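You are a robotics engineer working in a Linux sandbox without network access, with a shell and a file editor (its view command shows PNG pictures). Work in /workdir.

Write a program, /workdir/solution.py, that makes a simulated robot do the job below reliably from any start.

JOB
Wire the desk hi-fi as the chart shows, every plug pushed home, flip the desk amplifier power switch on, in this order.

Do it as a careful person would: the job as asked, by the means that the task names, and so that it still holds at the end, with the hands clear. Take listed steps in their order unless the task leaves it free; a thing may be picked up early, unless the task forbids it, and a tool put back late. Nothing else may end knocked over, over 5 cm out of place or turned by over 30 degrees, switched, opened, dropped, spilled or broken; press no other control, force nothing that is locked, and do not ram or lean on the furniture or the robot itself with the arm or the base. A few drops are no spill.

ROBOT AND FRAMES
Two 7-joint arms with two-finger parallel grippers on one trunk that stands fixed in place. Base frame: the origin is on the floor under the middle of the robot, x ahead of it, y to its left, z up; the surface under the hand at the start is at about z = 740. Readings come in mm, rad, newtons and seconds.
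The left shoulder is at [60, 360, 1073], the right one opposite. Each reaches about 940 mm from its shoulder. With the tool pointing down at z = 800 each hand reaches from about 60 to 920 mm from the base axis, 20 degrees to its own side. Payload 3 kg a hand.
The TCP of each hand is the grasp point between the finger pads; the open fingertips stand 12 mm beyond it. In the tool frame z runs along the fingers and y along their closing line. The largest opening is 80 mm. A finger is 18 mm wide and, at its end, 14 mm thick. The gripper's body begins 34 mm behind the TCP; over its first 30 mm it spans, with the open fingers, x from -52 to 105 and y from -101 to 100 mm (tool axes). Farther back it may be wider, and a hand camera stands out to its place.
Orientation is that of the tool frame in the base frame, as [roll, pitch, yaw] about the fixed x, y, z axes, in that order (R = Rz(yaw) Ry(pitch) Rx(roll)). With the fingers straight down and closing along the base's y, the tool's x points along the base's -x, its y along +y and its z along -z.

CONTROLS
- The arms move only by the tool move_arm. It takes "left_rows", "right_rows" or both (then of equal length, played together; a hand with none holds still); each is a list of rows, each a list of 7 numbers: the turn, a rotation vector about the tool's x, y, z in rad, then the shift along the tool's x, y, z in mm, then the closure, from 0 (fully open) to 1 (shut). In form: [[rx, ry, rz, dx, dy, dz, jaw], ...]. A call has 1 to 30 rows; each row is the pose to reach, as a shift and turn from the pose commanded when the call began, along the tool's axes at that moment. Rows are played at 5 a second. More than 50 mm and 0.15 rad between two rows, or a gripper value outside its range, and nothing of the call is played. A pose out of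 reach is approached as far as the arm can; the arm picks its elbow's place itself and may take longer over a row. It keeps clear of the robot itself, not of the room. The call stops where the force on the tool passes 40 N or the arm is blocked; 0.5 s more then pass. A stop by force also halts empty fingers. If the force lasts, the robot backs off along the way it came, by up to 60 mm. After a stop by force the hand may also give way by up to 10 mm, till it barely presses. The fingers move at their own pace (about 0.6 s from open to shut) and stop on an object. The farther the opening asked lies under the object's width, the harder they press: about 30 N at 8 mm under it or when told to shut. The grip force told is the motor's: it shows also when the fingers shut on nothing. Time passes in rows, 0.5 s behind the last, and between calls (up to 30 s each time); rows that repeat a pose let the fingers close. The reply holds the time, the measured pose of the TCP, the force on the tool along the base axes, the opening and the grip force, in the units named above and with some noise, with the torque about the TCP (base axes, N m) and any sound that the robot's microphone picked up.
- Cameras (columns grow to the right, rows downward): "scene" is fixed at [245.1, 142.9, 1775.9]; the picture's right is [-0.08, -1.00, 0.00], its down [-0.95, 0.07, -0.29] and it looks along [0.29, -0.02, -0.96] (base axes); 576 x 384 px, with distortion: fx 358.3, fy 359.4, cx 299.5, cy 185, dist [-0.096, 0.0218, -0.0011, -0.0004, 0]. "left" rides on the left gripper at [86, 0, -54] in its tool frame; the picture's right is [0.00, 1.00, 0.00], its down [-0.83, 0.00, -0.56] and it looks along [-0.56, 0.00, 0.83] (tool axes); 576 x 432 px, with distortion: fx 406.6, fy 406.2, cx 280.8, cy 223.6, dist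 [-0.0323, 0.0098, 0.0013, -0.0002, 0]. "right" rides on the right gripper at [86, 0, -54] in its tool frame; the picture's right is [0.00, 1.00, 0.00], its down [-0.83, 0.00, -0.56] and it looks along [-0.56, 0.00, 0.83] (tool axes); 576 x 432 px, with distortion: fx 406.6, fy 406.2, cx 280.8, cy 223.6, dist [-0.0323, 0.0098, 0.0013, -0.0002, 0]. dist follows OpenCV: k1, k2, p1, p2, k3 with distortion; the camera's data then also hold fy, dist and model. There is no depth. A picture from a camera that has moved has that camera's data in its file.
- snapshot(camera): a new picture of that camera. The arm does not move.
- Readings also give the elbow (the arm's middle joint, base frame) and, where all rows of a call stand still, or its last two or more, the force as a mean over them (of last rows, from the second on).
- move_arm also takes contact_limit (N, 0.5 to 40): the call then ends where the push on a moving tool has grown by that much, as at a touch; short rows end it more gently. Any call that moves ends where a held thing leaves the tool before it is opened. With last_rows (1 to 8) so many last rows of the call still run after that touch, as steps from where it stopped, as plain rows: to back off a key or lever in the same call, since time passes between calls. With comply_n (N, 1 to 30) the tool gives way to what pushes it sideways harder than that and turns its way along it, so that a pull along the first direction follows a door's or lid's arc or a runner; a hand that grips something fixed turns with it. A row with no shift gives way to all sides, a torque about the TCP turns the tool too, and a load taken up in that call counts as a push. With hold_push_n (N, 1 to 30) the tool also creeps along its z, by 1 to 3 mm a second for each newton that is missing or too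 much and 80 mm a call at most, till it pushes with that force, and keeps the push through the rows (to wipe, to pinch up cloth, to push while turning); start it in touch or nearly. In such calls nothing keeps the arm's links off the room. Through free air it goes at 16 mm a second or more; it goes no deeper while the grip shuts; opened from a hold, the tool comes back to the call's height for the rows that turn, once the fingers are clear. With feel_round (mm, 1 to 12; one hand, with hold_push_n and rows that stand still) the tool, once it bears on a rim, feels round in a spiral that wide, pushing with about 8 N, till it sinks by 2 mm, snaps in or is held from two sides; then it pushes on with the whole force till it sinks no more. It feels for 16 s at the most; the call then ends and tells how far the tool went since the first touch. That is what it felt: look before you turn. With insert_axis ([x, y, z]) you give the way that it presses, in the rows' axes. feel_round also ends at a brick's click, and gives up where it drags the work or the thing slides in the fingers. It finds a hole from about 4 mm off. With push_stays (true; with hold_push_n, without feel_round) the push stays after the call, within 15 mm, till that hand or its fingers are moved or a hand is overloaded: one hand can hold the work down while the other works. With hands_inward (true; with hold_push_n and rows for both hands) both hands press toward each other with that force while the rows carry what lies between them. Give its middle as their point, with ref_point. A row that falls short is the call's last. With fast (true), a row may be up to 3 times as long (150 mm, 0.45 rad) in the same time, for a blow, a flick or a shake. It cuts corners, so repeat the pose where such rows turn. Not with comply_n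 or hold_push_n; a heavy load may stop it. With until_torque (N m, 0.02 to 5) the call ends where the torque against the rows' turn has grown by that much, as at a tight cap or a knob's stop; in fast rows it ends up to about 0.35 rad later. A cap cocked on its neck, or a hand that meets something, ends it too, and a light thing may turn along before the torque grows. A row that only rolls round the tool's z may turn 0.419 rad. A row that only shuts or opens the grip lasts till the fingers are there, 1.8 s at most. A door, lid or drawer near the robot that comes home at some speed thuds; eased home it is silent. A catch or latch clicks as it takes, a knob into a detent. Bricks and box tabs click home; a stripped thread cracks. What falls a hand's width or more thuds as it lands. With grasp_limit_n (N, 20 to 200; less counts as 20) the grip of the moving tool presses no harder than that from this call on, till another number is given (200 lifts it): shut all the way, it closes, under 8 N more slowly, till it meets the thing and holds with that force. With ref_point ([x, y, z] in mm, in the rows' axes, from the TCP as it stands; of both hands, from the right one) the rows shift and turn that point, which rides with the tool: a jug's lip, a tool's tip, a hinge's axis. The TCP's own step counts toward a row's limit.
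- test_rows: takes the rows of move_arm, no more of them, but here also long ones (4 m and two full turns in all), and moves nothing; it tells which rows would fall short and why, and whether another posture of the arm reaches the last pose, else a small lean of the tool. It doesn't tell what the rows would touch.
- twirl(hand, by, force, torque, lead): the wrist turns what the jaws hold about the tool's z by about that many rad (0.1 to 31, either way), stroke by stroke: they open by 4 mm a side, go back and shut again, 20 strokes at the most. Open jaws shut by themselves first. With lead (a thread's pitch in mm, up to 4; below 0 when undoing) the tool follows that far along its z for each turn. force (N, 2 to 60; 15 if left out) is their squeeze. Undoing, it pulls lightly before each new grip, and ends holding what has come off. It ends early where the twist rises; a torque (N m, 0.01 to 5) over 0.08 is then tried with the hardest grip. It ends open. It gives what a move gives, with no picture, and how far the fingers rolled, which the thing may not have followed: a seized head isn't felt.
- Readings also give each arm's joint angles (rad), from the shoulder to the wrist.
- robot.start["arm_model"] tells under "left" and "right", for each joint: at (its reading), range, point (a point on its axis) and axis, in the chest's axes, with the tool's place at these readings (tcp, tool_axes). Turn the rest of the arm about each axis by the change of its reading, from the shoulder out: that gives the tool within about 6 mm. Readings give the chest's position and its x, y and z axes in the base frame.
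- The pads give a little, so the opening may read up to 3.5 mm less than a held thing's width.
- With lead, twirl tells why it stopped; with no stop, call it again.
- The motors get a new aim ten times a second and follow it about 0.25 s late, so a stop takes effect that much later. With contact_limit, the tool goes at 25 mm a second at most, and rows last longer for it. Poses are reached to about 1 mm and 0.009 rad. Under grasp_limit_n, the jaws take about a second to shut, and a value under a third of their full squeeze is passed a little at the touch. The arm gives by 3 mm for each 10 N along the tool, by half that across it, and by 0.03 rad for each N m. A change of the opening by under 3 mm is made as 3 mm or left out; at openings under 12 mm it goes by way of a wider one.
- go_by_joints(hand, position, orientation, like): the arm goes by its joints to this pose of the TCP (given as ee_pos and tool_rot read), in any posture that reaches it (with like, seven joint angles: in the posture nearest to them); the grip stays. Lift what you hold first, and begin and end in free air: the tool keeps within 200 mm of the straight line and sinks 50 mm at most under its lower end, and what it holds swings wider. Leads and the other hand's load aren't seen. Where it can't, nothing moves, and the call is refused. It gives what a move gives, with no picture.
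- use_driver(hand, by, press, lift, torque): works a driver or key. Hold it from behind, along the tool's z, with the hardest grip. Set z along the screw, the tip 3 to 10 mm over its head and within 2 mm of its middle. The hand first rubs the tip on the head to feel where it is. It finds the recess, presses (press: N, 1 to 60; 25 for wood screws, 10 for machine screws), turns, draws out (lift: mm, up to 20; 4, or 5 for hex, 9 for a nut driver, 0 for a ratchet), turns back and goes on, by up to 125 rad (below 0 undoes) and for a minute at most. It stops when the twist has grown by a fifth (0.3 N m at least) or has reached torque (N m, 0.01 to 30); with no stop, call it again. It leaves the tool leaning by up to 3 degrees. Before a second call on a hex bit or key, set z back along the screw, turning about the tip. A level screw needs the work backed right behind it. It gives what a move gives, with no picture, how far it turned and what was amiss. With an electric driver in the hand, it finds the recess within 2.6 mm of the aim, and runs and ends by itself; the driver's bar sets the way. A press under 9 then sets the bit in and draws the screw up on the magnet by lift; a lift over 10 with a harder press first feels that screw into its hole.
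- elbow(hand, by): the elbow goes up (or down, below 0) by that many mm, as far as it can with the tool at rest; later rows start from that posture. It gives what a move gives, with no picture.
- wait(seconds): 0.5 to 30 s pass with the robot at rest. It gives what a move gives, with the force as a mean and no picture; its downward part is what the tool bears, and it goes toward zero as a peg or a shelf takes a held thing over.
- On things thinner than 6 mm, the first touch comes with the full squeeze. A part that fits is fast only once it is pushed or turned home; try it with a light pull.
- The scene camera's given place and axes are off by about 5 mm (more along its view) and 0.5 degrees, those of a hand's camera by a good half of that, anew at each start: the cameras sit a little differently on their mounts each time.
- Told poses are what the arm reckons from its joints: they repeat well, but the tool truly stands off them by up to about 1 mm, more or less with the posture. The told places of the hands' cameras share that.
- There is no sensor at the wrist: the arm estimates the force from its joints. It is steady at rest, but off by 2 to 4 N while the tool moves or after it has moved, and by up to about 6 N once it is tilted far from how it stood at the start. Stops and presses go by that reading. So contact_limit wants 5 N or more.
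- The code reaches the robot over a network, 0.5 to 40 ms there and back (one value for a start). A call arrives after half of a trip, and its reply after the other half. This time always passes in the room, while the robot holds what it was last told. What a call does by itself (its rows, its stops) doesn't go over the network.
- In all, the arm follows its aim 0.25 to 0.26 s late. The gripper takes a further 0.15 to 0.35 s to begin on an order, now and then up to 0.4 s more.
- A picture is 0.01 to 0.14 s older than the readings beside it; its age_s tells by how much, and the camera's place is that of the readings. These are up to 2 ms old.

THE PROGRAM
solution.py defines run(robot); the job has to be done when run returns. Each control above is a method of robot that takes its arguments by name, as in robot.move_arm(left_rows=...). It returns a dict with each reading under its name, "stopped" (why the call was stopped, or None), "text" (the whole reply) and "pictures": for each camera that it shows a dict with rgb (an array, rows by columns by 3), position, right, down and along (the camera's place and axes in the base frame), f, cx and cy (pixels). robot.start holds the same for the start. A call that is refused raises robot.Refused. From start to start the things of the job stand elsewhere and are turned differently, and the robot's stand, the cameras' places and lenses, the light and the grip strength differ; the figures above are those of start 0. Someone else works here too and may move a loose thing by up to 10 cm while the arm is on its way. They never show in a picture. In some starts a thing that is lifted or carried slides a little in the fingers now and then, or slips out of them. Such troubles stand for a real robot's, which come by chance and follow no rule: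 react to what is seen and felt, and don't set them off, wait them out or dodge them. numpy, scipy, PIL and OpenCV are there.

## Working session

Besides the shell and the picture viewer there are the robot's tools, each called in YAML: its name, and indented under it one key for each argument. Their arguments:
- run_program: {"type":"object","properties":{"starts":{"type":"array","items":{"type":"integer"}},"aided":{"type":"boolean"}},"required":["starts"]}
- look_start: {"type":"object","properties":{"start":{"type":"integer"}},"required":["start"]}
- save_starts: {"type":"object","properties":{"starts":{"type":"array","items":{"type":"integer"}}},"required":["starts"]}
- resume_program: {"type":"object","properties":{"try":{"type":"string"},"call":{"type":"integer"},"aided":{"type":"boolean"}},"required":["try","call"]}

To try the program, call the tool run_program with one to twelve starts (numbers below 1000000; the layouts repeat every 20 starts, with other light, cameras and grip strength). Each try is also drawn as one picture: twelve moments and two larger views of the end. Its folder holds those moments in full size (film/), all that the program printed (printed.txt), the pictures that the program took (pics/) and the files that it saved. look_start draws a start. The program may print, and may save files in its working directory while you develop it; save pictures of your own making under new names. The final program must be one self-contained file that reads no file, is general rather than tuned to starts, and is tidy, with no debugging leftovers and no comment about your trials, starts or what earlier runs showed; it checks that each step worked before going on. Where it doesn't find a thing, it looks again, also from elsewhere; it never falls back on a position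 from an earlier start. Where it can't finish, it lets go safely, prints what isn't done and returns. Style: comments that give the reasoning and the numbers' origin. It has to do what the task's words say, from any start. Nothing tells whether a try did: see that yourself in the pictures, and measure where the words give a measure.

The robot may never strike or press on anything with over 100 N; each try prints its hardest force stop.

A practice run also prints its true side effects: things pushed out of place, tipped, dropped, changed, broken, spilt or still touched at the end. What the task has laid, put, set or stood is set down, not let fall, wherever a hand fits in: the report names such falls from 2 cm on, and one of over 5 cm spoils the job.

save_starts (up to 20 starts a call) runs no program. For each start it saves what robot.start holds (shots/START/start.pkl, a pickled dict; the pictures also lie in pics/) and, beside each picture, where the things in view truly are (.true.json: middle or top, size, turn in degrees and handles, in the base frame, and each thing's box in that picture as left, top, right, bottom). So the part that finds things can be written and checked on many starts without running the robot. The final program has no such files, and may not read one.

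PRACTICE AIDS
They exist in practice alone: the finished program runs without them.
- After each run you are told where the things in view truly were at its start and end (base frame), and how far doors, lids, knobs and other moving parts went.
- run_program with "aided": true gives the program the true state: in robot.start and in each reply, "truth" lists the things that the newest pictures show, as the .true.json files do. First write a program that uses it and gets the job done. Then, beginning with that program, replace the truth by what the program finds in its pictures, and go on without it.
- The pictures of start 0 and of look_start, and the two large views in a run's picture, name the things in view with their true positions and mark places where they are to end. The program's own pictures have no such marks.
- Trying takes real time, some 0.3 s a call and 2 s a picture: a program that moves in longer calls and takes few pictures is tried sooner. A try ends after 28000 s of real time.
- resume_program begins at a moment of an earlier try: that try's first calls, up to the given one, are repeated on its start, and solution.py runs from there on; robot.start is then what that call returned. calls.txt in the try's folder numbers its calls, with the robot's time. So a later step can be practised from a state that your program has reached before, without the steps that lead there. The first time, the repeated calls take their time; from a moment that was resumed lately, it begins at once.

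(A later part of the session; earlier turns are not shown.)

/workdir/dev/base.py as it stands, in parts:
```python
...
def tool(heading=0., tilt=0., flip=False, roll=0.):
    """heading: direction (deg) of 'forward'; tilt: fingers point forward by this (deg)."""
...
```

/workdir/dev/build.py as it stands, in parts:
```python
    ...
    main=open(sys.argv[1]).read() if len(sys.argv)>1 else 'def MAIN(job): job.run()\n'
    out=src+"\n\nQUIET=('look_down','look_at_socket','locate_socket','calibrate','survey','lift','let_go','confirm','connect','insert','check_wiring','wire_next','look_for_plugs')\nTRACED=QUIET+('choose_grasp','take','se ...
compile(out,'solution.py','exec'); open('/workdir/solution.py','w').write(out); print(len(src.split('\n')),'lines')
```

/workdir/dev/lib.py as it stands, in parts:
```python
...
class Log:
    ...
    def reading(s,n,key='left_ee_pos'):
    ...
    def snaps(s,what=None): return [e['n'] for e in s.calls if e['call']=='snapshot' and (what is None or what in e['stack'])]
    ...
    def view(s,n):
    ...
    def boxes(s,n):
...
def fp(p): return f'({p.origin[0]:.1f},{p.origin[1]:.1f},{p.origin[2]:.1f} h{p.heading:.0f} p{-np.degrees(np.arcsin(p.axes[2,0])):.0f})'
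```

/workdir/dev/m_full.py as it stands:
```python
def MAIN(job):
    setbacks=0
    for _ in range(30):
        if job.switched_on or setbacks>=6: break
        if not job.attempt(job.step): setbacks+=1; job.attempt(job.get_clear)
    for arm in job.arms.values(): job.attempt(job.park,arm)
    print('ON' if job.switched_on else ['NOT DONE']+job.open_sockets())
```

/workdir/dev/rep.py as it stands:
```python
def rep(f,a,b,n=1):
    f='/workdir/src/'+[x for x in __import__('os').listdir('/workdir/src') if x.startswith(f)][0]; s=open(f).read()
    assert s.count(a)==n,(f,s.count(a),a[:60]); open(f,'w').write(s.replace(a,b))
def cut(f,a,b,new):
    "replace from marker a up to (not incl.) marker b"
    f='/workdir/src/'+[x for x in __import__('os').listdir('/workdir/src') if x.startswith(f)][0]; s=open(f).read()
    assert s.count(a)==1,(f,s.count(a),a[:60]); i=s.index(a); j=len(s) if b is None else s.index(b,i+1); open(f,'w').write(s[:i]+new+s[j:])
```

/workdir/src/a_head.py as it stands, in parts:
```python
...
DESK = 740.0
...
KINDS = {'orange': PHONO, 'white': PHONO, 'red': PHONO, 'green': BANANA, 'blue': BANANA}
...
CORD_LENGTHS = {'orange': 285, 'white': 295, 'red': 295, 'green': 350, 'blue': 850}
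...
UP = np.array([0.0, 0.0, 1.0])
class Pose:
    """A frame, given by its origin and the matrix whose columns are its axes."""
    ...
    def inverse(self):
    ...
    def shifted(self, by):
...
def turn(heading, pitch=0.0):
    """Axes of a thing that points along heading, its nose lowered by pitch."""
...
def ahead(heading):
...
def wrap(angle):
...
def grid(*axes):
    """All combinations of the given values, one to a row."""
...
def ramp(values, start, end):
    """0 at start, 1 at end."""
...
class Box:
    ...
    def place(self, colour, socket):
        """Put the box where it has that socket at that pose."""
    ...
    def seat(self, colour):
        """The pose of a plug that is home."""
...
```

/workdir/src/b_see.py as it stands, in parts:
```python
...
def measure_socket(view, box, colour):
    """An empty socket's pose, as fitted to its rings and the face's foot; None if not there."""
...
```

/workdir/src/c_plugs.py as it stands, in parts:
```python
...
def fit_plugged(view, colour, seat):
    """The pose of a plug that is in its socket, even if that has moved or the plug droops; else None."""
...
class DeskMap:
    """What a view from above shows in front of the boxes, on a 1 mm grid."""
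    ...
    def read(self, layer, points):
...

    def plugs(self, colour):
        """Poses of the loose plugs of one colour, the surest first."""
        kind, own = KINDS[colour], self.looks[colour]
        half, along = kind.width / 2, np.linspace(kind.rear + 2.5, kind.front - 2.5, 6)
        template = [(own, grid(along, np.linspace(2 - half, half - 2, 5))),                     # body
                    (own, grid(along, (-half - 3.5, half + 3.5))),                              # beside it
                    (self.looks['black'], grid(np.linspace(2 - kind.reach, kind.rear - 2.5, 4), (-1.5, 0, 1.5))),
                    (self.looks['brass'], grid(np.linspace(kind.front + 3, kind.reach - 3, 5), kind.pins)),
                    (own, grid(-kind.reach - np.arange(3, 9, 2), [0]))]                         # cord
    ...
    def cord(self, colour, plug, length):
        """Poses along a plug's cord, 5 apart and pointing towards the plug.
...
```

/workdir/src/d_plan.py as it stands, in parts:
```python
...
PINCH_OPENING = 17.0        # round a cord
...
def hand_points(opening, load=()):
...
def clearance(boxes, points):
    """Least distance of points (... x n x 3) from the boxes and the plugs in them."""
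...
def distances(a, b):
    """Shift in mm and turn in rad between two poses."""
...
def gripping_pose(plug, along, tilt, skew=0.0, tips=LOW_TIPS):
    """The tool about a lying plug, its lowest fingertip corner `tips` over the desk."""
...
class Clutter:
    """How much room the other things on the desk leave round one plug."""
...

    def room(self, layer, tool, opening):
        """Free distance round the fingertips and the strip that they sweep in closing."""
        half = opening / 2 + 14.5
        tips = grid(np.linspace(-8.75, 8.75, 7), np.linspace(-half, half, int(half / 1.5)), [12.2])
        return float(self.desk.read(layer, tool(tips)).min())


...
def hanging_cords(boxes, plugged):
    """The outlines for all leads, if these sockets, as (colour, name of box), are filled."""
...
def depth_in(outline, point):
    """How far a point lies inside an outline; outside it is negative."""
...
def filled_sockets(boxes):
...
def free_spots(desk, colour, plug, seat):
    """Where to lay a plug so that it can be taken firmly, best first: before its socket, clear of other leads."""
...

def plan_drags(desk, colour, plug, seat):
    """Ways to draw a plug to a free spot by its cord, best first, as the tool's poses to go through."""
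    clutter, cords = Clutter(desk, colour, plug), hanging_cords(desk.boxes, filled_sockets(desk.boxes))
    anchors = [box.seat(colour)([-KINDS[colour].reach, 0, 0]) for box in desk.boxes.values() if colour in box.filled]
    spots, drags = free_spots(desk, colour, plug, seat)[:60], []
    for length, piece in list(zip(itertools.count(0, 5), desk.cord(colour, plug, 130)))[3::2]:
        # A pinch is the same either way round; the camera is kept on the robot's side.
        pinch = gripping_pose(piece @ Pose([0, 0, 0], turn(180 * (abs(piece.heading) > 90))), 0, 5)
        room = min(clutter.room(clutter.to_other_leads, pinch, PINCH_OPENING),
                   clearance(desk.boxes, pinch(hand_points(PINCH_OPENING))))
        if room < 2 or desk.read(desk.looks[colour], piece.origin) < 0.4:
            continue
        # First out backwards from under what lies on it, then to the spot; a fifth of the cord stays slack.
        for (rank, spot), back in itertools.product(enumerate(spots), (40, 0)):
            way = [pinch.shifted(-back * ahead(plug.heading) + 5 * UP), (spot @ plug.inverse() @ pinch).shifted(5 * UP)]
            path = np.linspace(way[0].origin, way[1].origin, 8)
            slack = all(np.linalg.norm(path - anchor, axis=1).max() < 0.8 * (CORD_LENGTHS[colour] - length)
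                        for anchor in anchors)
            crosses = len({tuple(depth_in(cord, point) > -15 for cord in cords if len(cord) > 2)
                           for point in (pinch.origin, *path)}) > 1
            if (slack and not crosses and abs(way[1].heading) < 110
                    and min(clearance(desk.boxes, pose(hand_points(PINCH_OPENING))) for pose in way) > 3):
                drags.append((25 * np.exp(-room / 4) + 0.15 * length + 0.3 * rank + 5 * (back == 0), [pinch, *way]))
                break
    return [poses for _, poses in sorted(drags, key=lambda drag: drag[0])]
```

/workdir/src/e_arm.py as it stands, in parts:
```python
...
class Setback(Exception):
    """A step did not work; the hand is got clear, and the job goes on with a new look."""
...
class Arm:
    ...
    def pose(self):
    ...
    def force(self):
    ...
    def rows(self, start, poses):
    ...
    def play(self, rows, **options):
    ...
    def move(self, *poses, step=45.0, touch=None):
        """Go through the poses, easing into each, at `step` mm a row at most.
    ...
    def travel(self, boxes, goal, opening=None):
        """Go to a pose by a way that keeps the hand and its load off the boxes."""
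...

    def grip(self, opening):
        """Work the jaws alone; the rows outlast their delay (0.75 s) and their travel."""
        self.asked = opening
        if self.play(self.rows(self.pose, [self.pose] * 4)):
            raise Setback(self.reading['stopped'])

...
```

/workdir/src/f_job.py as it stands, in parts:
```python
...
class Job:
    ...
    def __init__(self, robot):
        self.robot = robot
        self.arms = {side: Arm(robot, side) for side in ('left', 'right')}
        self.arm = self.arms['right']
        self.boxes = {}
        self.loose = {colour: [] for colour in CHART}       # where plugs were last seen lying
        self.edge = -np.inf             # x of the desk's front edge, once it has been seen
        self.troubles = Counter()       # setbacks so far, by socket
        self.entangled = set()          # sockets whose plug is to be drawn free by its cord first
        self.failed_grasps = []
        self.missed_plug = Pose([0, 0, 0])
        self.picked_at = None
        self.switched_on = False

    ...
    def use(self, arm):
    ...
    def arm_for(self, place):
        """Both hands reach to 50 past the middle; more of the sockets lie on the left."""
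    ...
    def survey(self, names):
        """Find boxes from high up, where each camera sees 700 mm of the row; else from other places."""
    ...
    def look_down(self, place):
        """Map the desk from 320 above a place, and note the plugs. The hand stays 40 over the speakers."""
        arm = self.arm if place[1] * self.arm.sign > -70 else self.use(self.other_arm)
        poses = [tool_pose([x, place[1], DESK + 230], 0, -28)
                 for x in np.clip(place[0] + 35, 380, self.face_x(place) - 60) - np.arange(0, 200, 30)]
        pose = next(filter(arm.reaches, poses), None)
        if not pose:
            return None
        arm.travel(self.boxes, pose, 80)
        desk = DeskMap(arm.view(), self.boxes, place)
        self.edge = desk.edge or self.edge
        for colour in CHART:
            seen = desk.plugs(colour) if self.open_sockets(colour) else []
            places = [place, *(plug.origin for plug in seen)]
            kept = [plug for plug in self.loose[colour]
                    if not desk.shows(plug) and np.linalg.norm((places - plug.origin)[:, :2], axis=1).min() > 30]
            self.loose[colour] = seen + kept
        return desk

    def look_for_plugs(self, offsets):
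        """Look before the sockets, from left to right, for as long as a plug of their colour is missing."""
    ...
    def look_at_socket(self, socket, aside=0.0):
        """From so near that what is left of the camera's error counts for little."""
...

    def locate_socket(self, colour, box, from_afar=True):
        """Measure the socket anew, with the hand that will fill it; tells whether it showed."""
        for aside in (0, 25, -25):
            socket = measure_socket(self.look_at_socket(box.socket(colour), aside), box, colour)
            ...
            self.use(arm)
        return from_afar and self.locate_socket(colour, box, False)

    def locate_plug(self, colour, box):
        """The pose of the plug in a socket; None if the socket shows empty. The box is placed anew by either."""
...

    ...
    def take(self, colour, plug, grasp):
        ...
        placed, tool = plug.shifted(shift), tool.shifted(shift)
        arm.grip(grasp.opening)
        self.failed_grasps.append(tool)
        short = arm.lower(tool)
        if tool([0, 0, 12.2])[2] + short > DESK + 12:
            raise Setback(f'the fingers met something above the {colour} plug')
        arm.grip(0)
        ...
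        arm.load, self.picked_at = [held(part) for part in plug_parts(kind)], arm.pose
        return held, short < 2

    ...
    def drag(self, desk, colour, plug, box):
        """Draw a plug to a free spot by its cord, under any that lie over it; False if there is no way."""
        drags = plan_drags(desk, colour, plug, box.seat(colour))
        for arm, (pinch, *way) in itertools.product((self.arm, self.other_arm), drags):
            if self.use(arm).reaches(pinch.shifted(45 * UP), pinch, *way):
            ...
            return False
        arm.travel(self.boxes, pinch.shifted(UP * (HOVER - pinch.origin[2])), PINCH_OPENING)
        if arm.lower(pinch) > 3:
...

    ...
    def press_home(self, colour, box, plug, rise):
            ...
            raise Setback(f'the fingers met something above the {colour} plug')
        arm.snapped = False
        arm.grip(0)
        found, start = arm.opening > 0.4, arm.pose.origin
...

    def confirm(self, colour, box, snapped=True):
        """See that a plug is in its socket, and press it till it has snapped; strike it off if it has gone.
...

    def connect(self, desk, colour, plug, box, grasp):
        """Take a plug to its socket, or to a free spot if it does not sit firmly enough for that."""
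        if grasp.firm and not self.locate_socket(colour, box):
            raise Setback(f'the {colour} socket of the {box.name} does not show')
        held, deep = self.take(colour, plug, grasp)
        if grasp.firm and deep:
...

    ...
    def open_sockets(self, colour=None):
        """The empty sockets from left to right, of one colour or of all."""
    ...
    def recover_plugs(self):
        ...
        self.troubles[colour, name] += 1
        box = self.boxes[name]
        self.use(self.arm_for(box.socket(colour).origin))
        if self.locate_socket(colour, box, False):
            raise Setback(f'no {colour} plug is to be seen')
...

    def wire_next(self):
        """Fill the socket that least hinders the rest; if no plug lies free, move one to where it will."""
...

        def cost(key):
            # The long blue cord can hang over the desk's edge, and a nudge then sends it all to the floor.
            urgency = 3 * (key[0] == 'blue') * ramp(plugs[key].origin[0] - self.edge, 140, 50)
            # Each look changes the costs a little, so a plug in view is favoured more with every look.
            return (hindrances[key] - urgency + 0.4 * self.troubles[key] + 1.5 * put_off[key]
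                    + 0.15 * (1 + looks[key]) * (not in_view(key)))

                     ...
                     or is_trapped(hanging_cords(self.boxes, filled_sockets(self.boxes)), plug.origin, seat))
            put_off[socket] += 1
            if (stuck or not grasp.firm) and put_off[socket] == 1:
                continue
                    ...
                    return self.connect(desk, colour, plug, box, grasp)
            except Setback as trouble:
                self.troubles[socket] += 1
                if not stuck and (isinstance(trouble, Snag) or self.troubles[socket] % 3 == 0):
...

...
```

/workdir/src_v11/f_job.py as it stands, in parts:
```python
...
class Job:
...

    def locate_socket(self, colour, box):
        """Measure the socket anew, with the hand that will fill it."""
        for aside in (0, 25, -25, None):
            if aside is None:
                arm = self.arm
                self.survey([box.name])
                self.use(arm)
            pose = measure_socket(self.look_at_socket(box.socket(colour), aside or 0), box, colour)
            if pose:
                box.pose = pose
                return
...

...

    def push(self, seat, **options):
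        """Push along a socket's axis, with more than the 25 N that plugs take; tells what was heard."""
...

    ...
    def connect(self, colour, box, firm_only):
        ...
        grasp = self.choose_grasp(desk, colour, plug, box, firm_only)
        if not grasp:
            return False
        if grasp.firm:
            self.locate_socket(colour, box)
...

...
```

```bash
cd /workdir && cat > /tmp/p6.py <<'E'
exec(open('/workdir/dev/rep.py').read())
# ---- arm
cut('e','    def grip(self, opening):','    def push(self','''    def jaws(self, opening):
        """Work the jaws alone; the rows outlast their delay (0.75 s) and their travel."""
        self.asked = opening
        if self.play(self.rows(self.pose, [self.pose] * 4)):
            raise Setback(self.reading['stopped'])

    def grip(self, opening):
        """Work the jaws among cords: by steps of 4, rising off whatever a fingertip rides up on.

        A cord wedged under a fingertip at full speed throws the hand up with over 100 N.
        """
        free, step = self.force[2], np.copysign(4, opening - self.opening)
        for part in np.arange(max(self.opening + step, 12), max(opening, 12), step):     # no small steps under 12
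            self.jaws(part)
            if self.force[2] - free > 4:
                self.rise_off(free)
            elif self.opening > part + 1.5:     # they have met the plug
                break
        self.jaws(opening)

    def release(self, on_desk=True):
        self.load = ()
        (self.grip if on_desk else self.jaws)(max(self.opening + 13, PINCH_OPENING))

    def rise_off(self, free):
        """Rise till the hand bears on nothing; `free` is the upward force read then."""
        for _ in range(5):
            self.move(self.pose.shifted(UP * (0.8 + 0.3 * max(self.force[2] - free, 0))))       # it gives 0.3 mm per N
            if self.force[2] - free < 3.5:
                return

    def lower(self, goal):
        """Go down to a pose, the last 18 mm by feel; tells how far above it the hand ended."""
        if self.pose.origin[2] > goal.origin[2] + 19:
            self.move(goal.shifted(18 * UP), step=20.0)
        free = self.force[2]
        if self.move(goal, step=5.0, touch=6.0) or self.force[2] - free > 3.5:
            self.rise_off(free)
        return self.pose.origin[2] - goal.origin[2]

''')
rep('f','''        arm.grip(grasp.opening)
        self.failed_grasps.append(tool)
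        short = arm.lower(tool)
        if tool([0, 0, 12.2])[2] + short > DESK + 12:
''','''        arm.jaws(grasp.opening)
        self.failed_grasps.append(tool)
        if tool([0, 0, 12.2])[2] + arm.lower(tool) > DESK + 12:
''')
rep('f','return held, short < 2','return held, arm.pose.origin[2] < tool.origin[2] + 2')
rep('f','''        arm = self.arm
        arm.release()
        arm.move(arm.pose.shifted(-4''','''        arm = self.arm
        arm.release(on_desk=False)
        arm.move(arm.pose.shifted(-4''')
rep('f','''        arm.snapped = False
        arm.grip(0)''','''        arm.snapped = False
        arm.jaws(0)''')
# ---- drags
rep('d','''    def room(self, layer, tool, opening):
        """Free distance round the fingertips and the strip that they sweep in closing."""
        half = opening / 2 + 14.5
        tips = grid(np.linspace(-8.75, 8.75, 7), np.linspace(-half, half, int(half / 1.5)), [12.2])
        return float(self.desk.read(layer, tool(tips)).min())
''','''    def room(self, layer, tool, opening, strip=True):
        """Free distance round the fingertips, with or without the strip that they sweep in closing."""
        half = opening / 2 + 14.5
        tips = grid(np.linspace(-8.75, 8.75, 7), np.linspace(-half, half, int(half / 1.5)), [12.2])
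        return float(self.desk.read(layer, tool(tips[strip | (abs(tips[:, 1]) > opening / 2 - 2)])).min())
''')
cut('d','def plan_drags',None,'''def plan_drags(desk, colour, plug, seat):
    """Ways to draw a plug to a free spot by its cord, best first, as the opening and the tool's poses."""
    clutter, cords = Clutter(desk, colour, plug), hanging_cords(desk.boxes, filled_sockets(desk.boxes))
    anchors = [box.seat(colour)([-KINDS[colour].reach, 0, 0]) for box in desk.boxes.values() if colour in box.filled]
    pieces = list(zip(itertools.count(0, 5), desk.cord(colour, plug, 130)))[3::2]
    spots, drags = free_spots(desk, colour, plug, seat)[:80], []
    # As a last resort, a cord that runs alongside is pinched and drawn along with it.
    for (length, piece), (opening, alone) in itertools.product(pieces, ((PINCH_OPENING, True), (28.0, False))):
        # A pinch is the same either way round; the camera is kept on the robot's side.
        pinch = gripping_pose(piece @ Pose([0, 0, 0], turn(180 * (abs(piece.heading) > 90))), 0, 5)
        room = min(clutter.room(clutter.to_other_leads, pinch, opening, alone),
                   clearance(desk.boxes, pinch(hand_points(opening))))
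        if room < 2 or desk.read(desk.looks[colour], piece.origin) < 0.4:
            continue
        # First out backwards from under what lies on it, then to the spot.
        for (rank, spot), back in itertools.product(enumerate(spots), (40, 0)):
            # Only a short piece of cord is stiff enough to turn or push its plug, and it kinks if turned much.
            stiff = length <= 35
            goal = Pose(spot.origin, turn(plug.heading + stiff * np.clip(wrap(spot.heading - plug.heading), -25, 25)))
            way = [pinch.shifted(-back * ahead(plug.heading) + 5 * UP), (goal @ plug.inverse() @ pinch).shifted(5 * UP)]
            pulls = distances(way[1], plug)[0] - distances(way[0], plug)[0] > 0.5 * distances(*way)[0]
            path = np.linspace(way[0].origin, way[1].origin, 8)
            slack = all(np.linalg.norm(path - anchor, axis=1).max() < 0.8 * (CORD_LENGTHS[colour] - length)
                        for anchor in anchors)
            crosses = len({tuple(depth_in(cord, point) > -15 for cord in cords if len(cord) > 2)
                           for point in (pinch.origin, *path)}) > 1
            if ((stiff or pulls) and slack and not crosses
                    and min(clearance(desk.boxes, pose(hand_points(opening))) for pose in way) > 3):
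                cost = 25 * np.exp(-room / 4) + 0.3 * length + 0.3 * rank + 5 * (back == 0) + 20 * (not alone)
                drags.append((cost, opening, pinch, *way))
                break
    return [drag[1:] for drag in sorted(drags, key=lambda drag: drag[0])]


''')
rep('f','for arm, (pinch, *way) in itertools','for arm, (opening, pinch, *way) in itertools')
rep('f','pinch.origin[2])), PINCH_OPENING)','pinch.origin[2])), opening)')
# ---- crowding
rep('c','''    def plugs(self, colour):''','''    def crowds(self, colour, plug):
        """Whether the lead of that colour passes within 20 of a plug's body or of its first 40 of cord."""
        return self.read(self.leads[colour], plug(grid(np.arange(-65, 12, 2), np.arange(-20, 21, 2), [0]))).sum() > 15

    def plugs(self, colour):''')
rep('f','''        self.failed_grasps = []
''','''        self.crowded = set()            # lying plugs that another lead may shift when that is moved
        self.failed_grasps = []
''')
rep('f','''            self.loose[colour] = seen + kept
''','''            self.loose[colour] = seen + kept
            self.crowded.update(plug for plug in seen for other, _ in self.open_sockets()
                                if other != colour and desk.crowds(other, plug))
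''')
# ---- sockets
cut('f','    def locate_socket','    def locate_plug','''    def locate_socket(self, colour, box):
        """Measure an empty socket anew, with the hand that will fill it; tells whether it showed."""
        for aside in (0, 25, -25):
            socket = measure_socket(self.look_at_socket(box.socket(colour), aside), box, colour)
            if socket:
                box.place(colour, socket)
                return True
        return False

''')
rep('f','self.locate_socket(colour, box, False)\n            held','self.locate_socket(colour, box)\n            held')
cut('f','    def connect(self','        held, deep =','''    def check_empty(self, colour, box):
        """Measure a socket before its plug is touched: a setback may have shifted the box or left the plug in it."""
        if self.locate_socket(colour, box):
            return
        if fit_plugged(self.look_at_socket(box.socket(colour)), colour, box.seat(colour)):
            box.filled.add(colour)
            self.loose[colour].clear()
            self.confirm(colour, box, False)
        else:
            self.survey([box.name])
        raise Setback(f'the {colour} socket of the {box.name} did not show empty')

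    def connect(self, desk, colour, plug, box, grasp):
        """Take a plug to its socket, or to a free spot if it does not sit firmly enough for that."""
''')
cut('f','''        box = self.boxes[name]
        self.use(self.arm_for(box.socket(colour).origin))
        if self.locate_socket(colour, box, False):''','    def wire_next','''        self.use(self.arm_for(self.boxes[name].socket(colour).origin))
        self.check_empty(colour, self.boxes[name])
        raise Setback(f'no {colour} plug is to be seen')

''')
rep('f','''            return (hindrances[key] - urgency + 0.4 * self.troubles[key] + 1.5 * put_off[key]
''','''            return (hindrances[key] - urgency + 0.5 * self.troubles[key] + put_off[key]
''')
rep('f','''ramp(plugs[key].origin[0] - self.edge, 140, 50)
''','''ramp(plugs[key].origin[0] - self.edge, 140, 50)
            urgency += 1.2 * (plugs[key] in self.crowded and not put_off[key])
''')
cut('f','            put_off[socket] += 1\n','            except Setback as trouble:\n                self.troubles','''            # Moving a plug to a free spot is one more handling; drawing it there often needs a second.
            extra, first = 3.0 if stuck else 1.5 * (not grasp.firm), not put_off[socket]
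            put_off[socket] += extra
            if extra and first:
                continue
            try:
                self.entangled.discard(socket)
                self.troubles[socket] += bool(extra)
                self.check_empty(colour, box)
                if stuck and self.drag(desk, colour, plug, box):
                    return
                if grasp:
                    return self.connect(desk, colour, plug, box, grasp)
''')
E
python3 /tmp/p6.py && sed -n '/def wire_next/,/def check_wiring/p' src/f_job.py && python3 - <<'E'
exec(open('/workdir/dev/lib.py').read())
Z=[]
for r in sorted(glob.glob('runs/015*')):
    L=Log(r[5:])
    for e in L.events:
        if e['event']=='take':
            h=e['side']; Z.append(L.calls[e['n']][h+'_ft_force'][2]-L.reading(e['n']-1)[h+'_ft_force'][2])
print(np.percentile(Z,[0,5,50,95,99,100]).round(1),len(Z))
for r in sorted(glob.glob('runs/01[45]*')):
    L=Log(r[5:]); t=[e['n'] for e in L.events if e['event']=='choose_grasp'][0]; B=L.boxes(t); o=set()
    for n in [n for n in L.snaps('look_down') if n<=t]:
        v=L.view(n); d=DeskMap(v,B,v.camera.origin)
        o|={(c,int(round(p.origin[1],-1)),k) for c in KINDS for p in d.plugs(c) for k in KINDS if k!=c and d.crowds(k,p)}
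    if o: print(r[5:],sorted(o))
E
```

```text
    def wire_next(self):
        """Fill the socket that least hinders the rest; if no plug lies free, move one to where it will."""
        def in_view(key):
            return bool(desk and desk.centres(plugs[key]))

        def cost(key):
            # The long blue cord can hang over the desk's edge, and a nudge then sends it all to the floor.
            urgency = 3 * (key[0] == 'blue') * ramp(plugs[key].origin[0] - self.edge, 140, 50)
            urgency += 1.2 * (plugs[key] in self.crowded and not put_off[key])
            # Each look changes the costs a little, so a plug in view is favoured more with every look.
            return (hindrances[key] - urgency + 0.5 * self.troubles[key] + put_off[key]
                    + 0.15 * (1 + looks[key]) * (not in_view(key)))

        self.look_for_plugs([(-150, -80), (-260, -80)])
        desk, put_off, looks = None, Counter(), Counter()
        for _ in range(30):
            plugs = self.known_plugs()
            if not plugs:
                return self.recover_plugs()
            hindrances = rank_sockets(self.boxes, plugs)
            socket = min(plugs, key=cost)
            colour, box, plug = socket[0], self.boxes[socket[1]], plugs[socket]
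            seat = box.seat(colour).origin
            if not in_view(socket):
                looks[socket] += 1
                self.use(self.arm_for(seat))
                desk = self.look_down(plug.origin)
                continue
            self.use(self.arm_for(seat))
            grasp = self.choose_grasp(desk, colour, plug, box)
            stuck = (not grasp or socket in self.entangled
                     or is_trapped(hanging_cords(self.boxes, filled_sockets(self.boxes)), plug.origin, seat))
            # Moving a plug to a free spot is one more handling; drawing it there often needs a second.
            extra, first = 3.0 if stuck else 1.5 * (not grasp.firm), not put_off[socket]
            put_off[socket] += extra
            if extra and first:
                continue
            try:
                self.entangled.discard(socket)
                self.troubles[socket] += bool(extra)
                self.check_empty(colour, box)
                if stuck and self.drag(desk, colour, plug, box):
                    return
                if grasp:
                    return self.connect(desk, colour, plug, box, grasp)
            except Setback as trouble:
                self.troubles[socket] += 1
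                if not stuck and (isinstance(trouble, Snag) or self.troubles[socket] % 3 == 0):
                    self.entangled.add(socket)
                raise
        raise Setback('no plug can be got at')

    def check_wiring(self):
[-2.1 -1.3  0.   0.6  1.1  2.9] 124
014_start1 [('white', 280, 'orange')]
014_start13 [('red', 30, 'white'), ('white', 0, 'red')]Traceback (most recent call last):
  File "<stdin>", line 10, in <module>
IndexError: list index out of range
```

```bash
cd /workdir && cat > /tmp/p7.py <<'E'
exec(open('/workdir/dev/rep.py').read())
rep('f','''            stuck = (not grasp or socket''','''            if not grasp:
                self.use(self.arm_for(seat))
            stuck = (not grasp or socket''')
rep('f','''                self.check_empty(colour, box)
                if stuck''','''                if grasp and grasp.firm or np.linalg.norm(plug.origin - seat) < 55:
                    self.check_empty(colour, box)
                if stuck''')
E
python3 /tmp/p7.py; sed -i "s/'recover_plugs')/'recover_plugs','check_empty')/; s/'look_for_plugs')/'look_for_plugs','check_empty')/" dev/build.py; sed -i "s/'drag','recover_plugs','check_empty')/'drag','recover_plugs')/" dev/build.py; grep -n QUIET dev/build.py | cut -c1-420
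cat > /tmp/t.sh <<'E'
#!/bin/bash
# compact trace
cd /workdir
sed -e 's/; the commanded pose.*$//' -e 's/stopped in row [0-9]* (\(.\)[a-z]* hand)/\1/' -e 's/,747.0//g' -e 's/ p-\?0)/)/g' -e 's/\.[0-9]\([,) ]\)/\1/g' -e 's/the force on the tool changed by as much as was asked/touch/' -e 's/, / /g' runs/$1/trace.txt | grep -v -e " connect " -e " wire_next " -e " insert " -e " get_clear" -e "None \['heard: snap" -e "feel_in'\] .: touch" -e "feel_in .*-> True" -e "locate_plug .*-> P" -e "take .*True\]" -e "measure_hold .*-> P" | sed -E -e 's/^(#[0-9-]+ take) .* (->|!!)/\1 \2/' -e 's/^(#[0-9-]+ (measure_hold|feel_in)) .* (->|!!)/\1 \3/' -e 's/ choose_grasp \./ CG/' -e 's/measure_hold/mh/' -e 's/^ +//' -e 's/^#([0-9]+)-[0-9]+/#\1/' -e 's/G\((c[0-9]+) P\([-0-9,]+ /G(\1 (/' | cut -c1-130 | awk '{if ($0 ~ / CG /) printf "\n"; printf "%s | ", $0}'; echo
E
python3 - <<'E'
exec(open('/workdir/dev/lib.py').read())
for r in sorted(glob.glob('runs/015*')+glob.glob('runs/014_start[347]')):
    L=Log(r[5:]); t=[e['n'] for e in L.events if e['event']=='choose_grasp'][0]; B=L.boxes(t); o=set()
    for n in [n for n in L.snaps('look_down') if n<=t]:
        v=L.view(n); d=DeskMap(v,B,v.camera.origin)
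        o|={(c,int(round(p.origin[1],-1)),k) for c in KINDS for p in d.plugs(c) for k in KINDS if k!=c and d.crowds(k,p)}
    if o: print(r[5:],sorted(o))
L=Log('015_start16')
for n in (301,316,347,394):
    B=L.boxes(n); v=L.view(n); d=DeskMap(v,B,v.camera.origin)
    for c,b in (('white','amplifier'),('red','converter')):
        for p in d.plugs(c):
            D=plan_drags(d,c,p,B[b].seat(c)); print(n,c,fp(p),len(D),[(x[0],*map(fp,x[1:])) for x in D[:1]])
E
python3 dev/build.py dev/m_full.py
```

```text
6:    out=src+"\n\nQUIET=('look_down','look_at_socket','locate_socket','calibrate','survey','lift','let_go','confirm','connect','insert','check_wiring','wire_next','look_for_plugs','check_empty')\nTRACED=QUIET+('choose_grasp','take','set_down','measure_hold','feel_in','locate_plug','flip_switch','press_home','lamp_is_lit','get_clear','drag','recover_plugs')\n"+main+open('/workdir/dev/wrap.py').read()
014_start3 [('red', -140, 'white'), ('white', -10, 'red')]
014_start7 [('orange', 190, 'white'), ('white', 100, 'orange')]
015_start16 [('white', 230, 'red')]
015_start18 [('white', 240, 'orange')]
015_start19 [('blue', -200, 'green'), ('white', 30, 'red')]
015_start2 [('blue', -80, 'green')]
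015_start6 [('orange', 150, 'white')]
015_start8 [('white', -90, 'red')]
301 white (586.1,129.5,747.0 h-10 p-0) 15 [(17.0, '(493.9,161.0,753.8 h-50 p5)', '(493.9,161.0,758.8 h-50 p5)', '(478.9,210.1,758.8 h-50 p5)')]
301 red (608.5,98.1,747.0 h-35 p-0) 3 [(28.0, '(542.4,141.8,753.8 h-27 p5)', '(509.6,164.8,758.8 h-27 p5)', '(496.3,227.5,758.8 h-27 p5)')]
316 white (608.1,133.6,747.0 h-7 p-0) 9 [(28.0, '(568.8,138.1,753.8 h-7 p5)', '(529.1,142.7,758.8 h-7 p5)', '(531.5,185.7,758.8 h1 p5)')]
316 red (610.2,115.0,747.0 h-31 p-0) 6 [(28.0, '(575.6,133.9,753.8 h-23 p5)', '(541.2,154.2,758.8 h-23 p5)', '(539.1,186.3,758.8 h2 p5)')]
347 white (626.6,125.0,747.0 h-4 p-0) 3 [(28.0, '(577.3,129.0,753.8 h-12 p5)', '(537.4,131.7,758.8 h-12 p5)', '(521.7,178.2,758.8 h-7 p5)')]
347 red (608.3,113.5,747.0 h-27 p-0) 3 [(28.0, '(573.3,131.8,753.8 h-27 p5)', '(537.6,149.8,758.8 h-27 p5)', '(539.0,177.7,758.8 h-2 p5)')]
394 white (627.0,137.5,747.0 h0 p-0) 7 [(17.0, '(577.6,138.0,753.8 h0 p5)', '(537.6,137.8,758.8 h0 p5)', '(521.5,186.2,758.8 h1 p5)')]
394 red (604.4,126.3,747.0 h-19 p-0) 7 [(28.0, '(557.4,141.6,753.8 h-11 p5)', '(519.5,154.6,758.8 h-11 p5)', '(529.0,182.9,758.8 h8 p5)')]
1697 lines
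```

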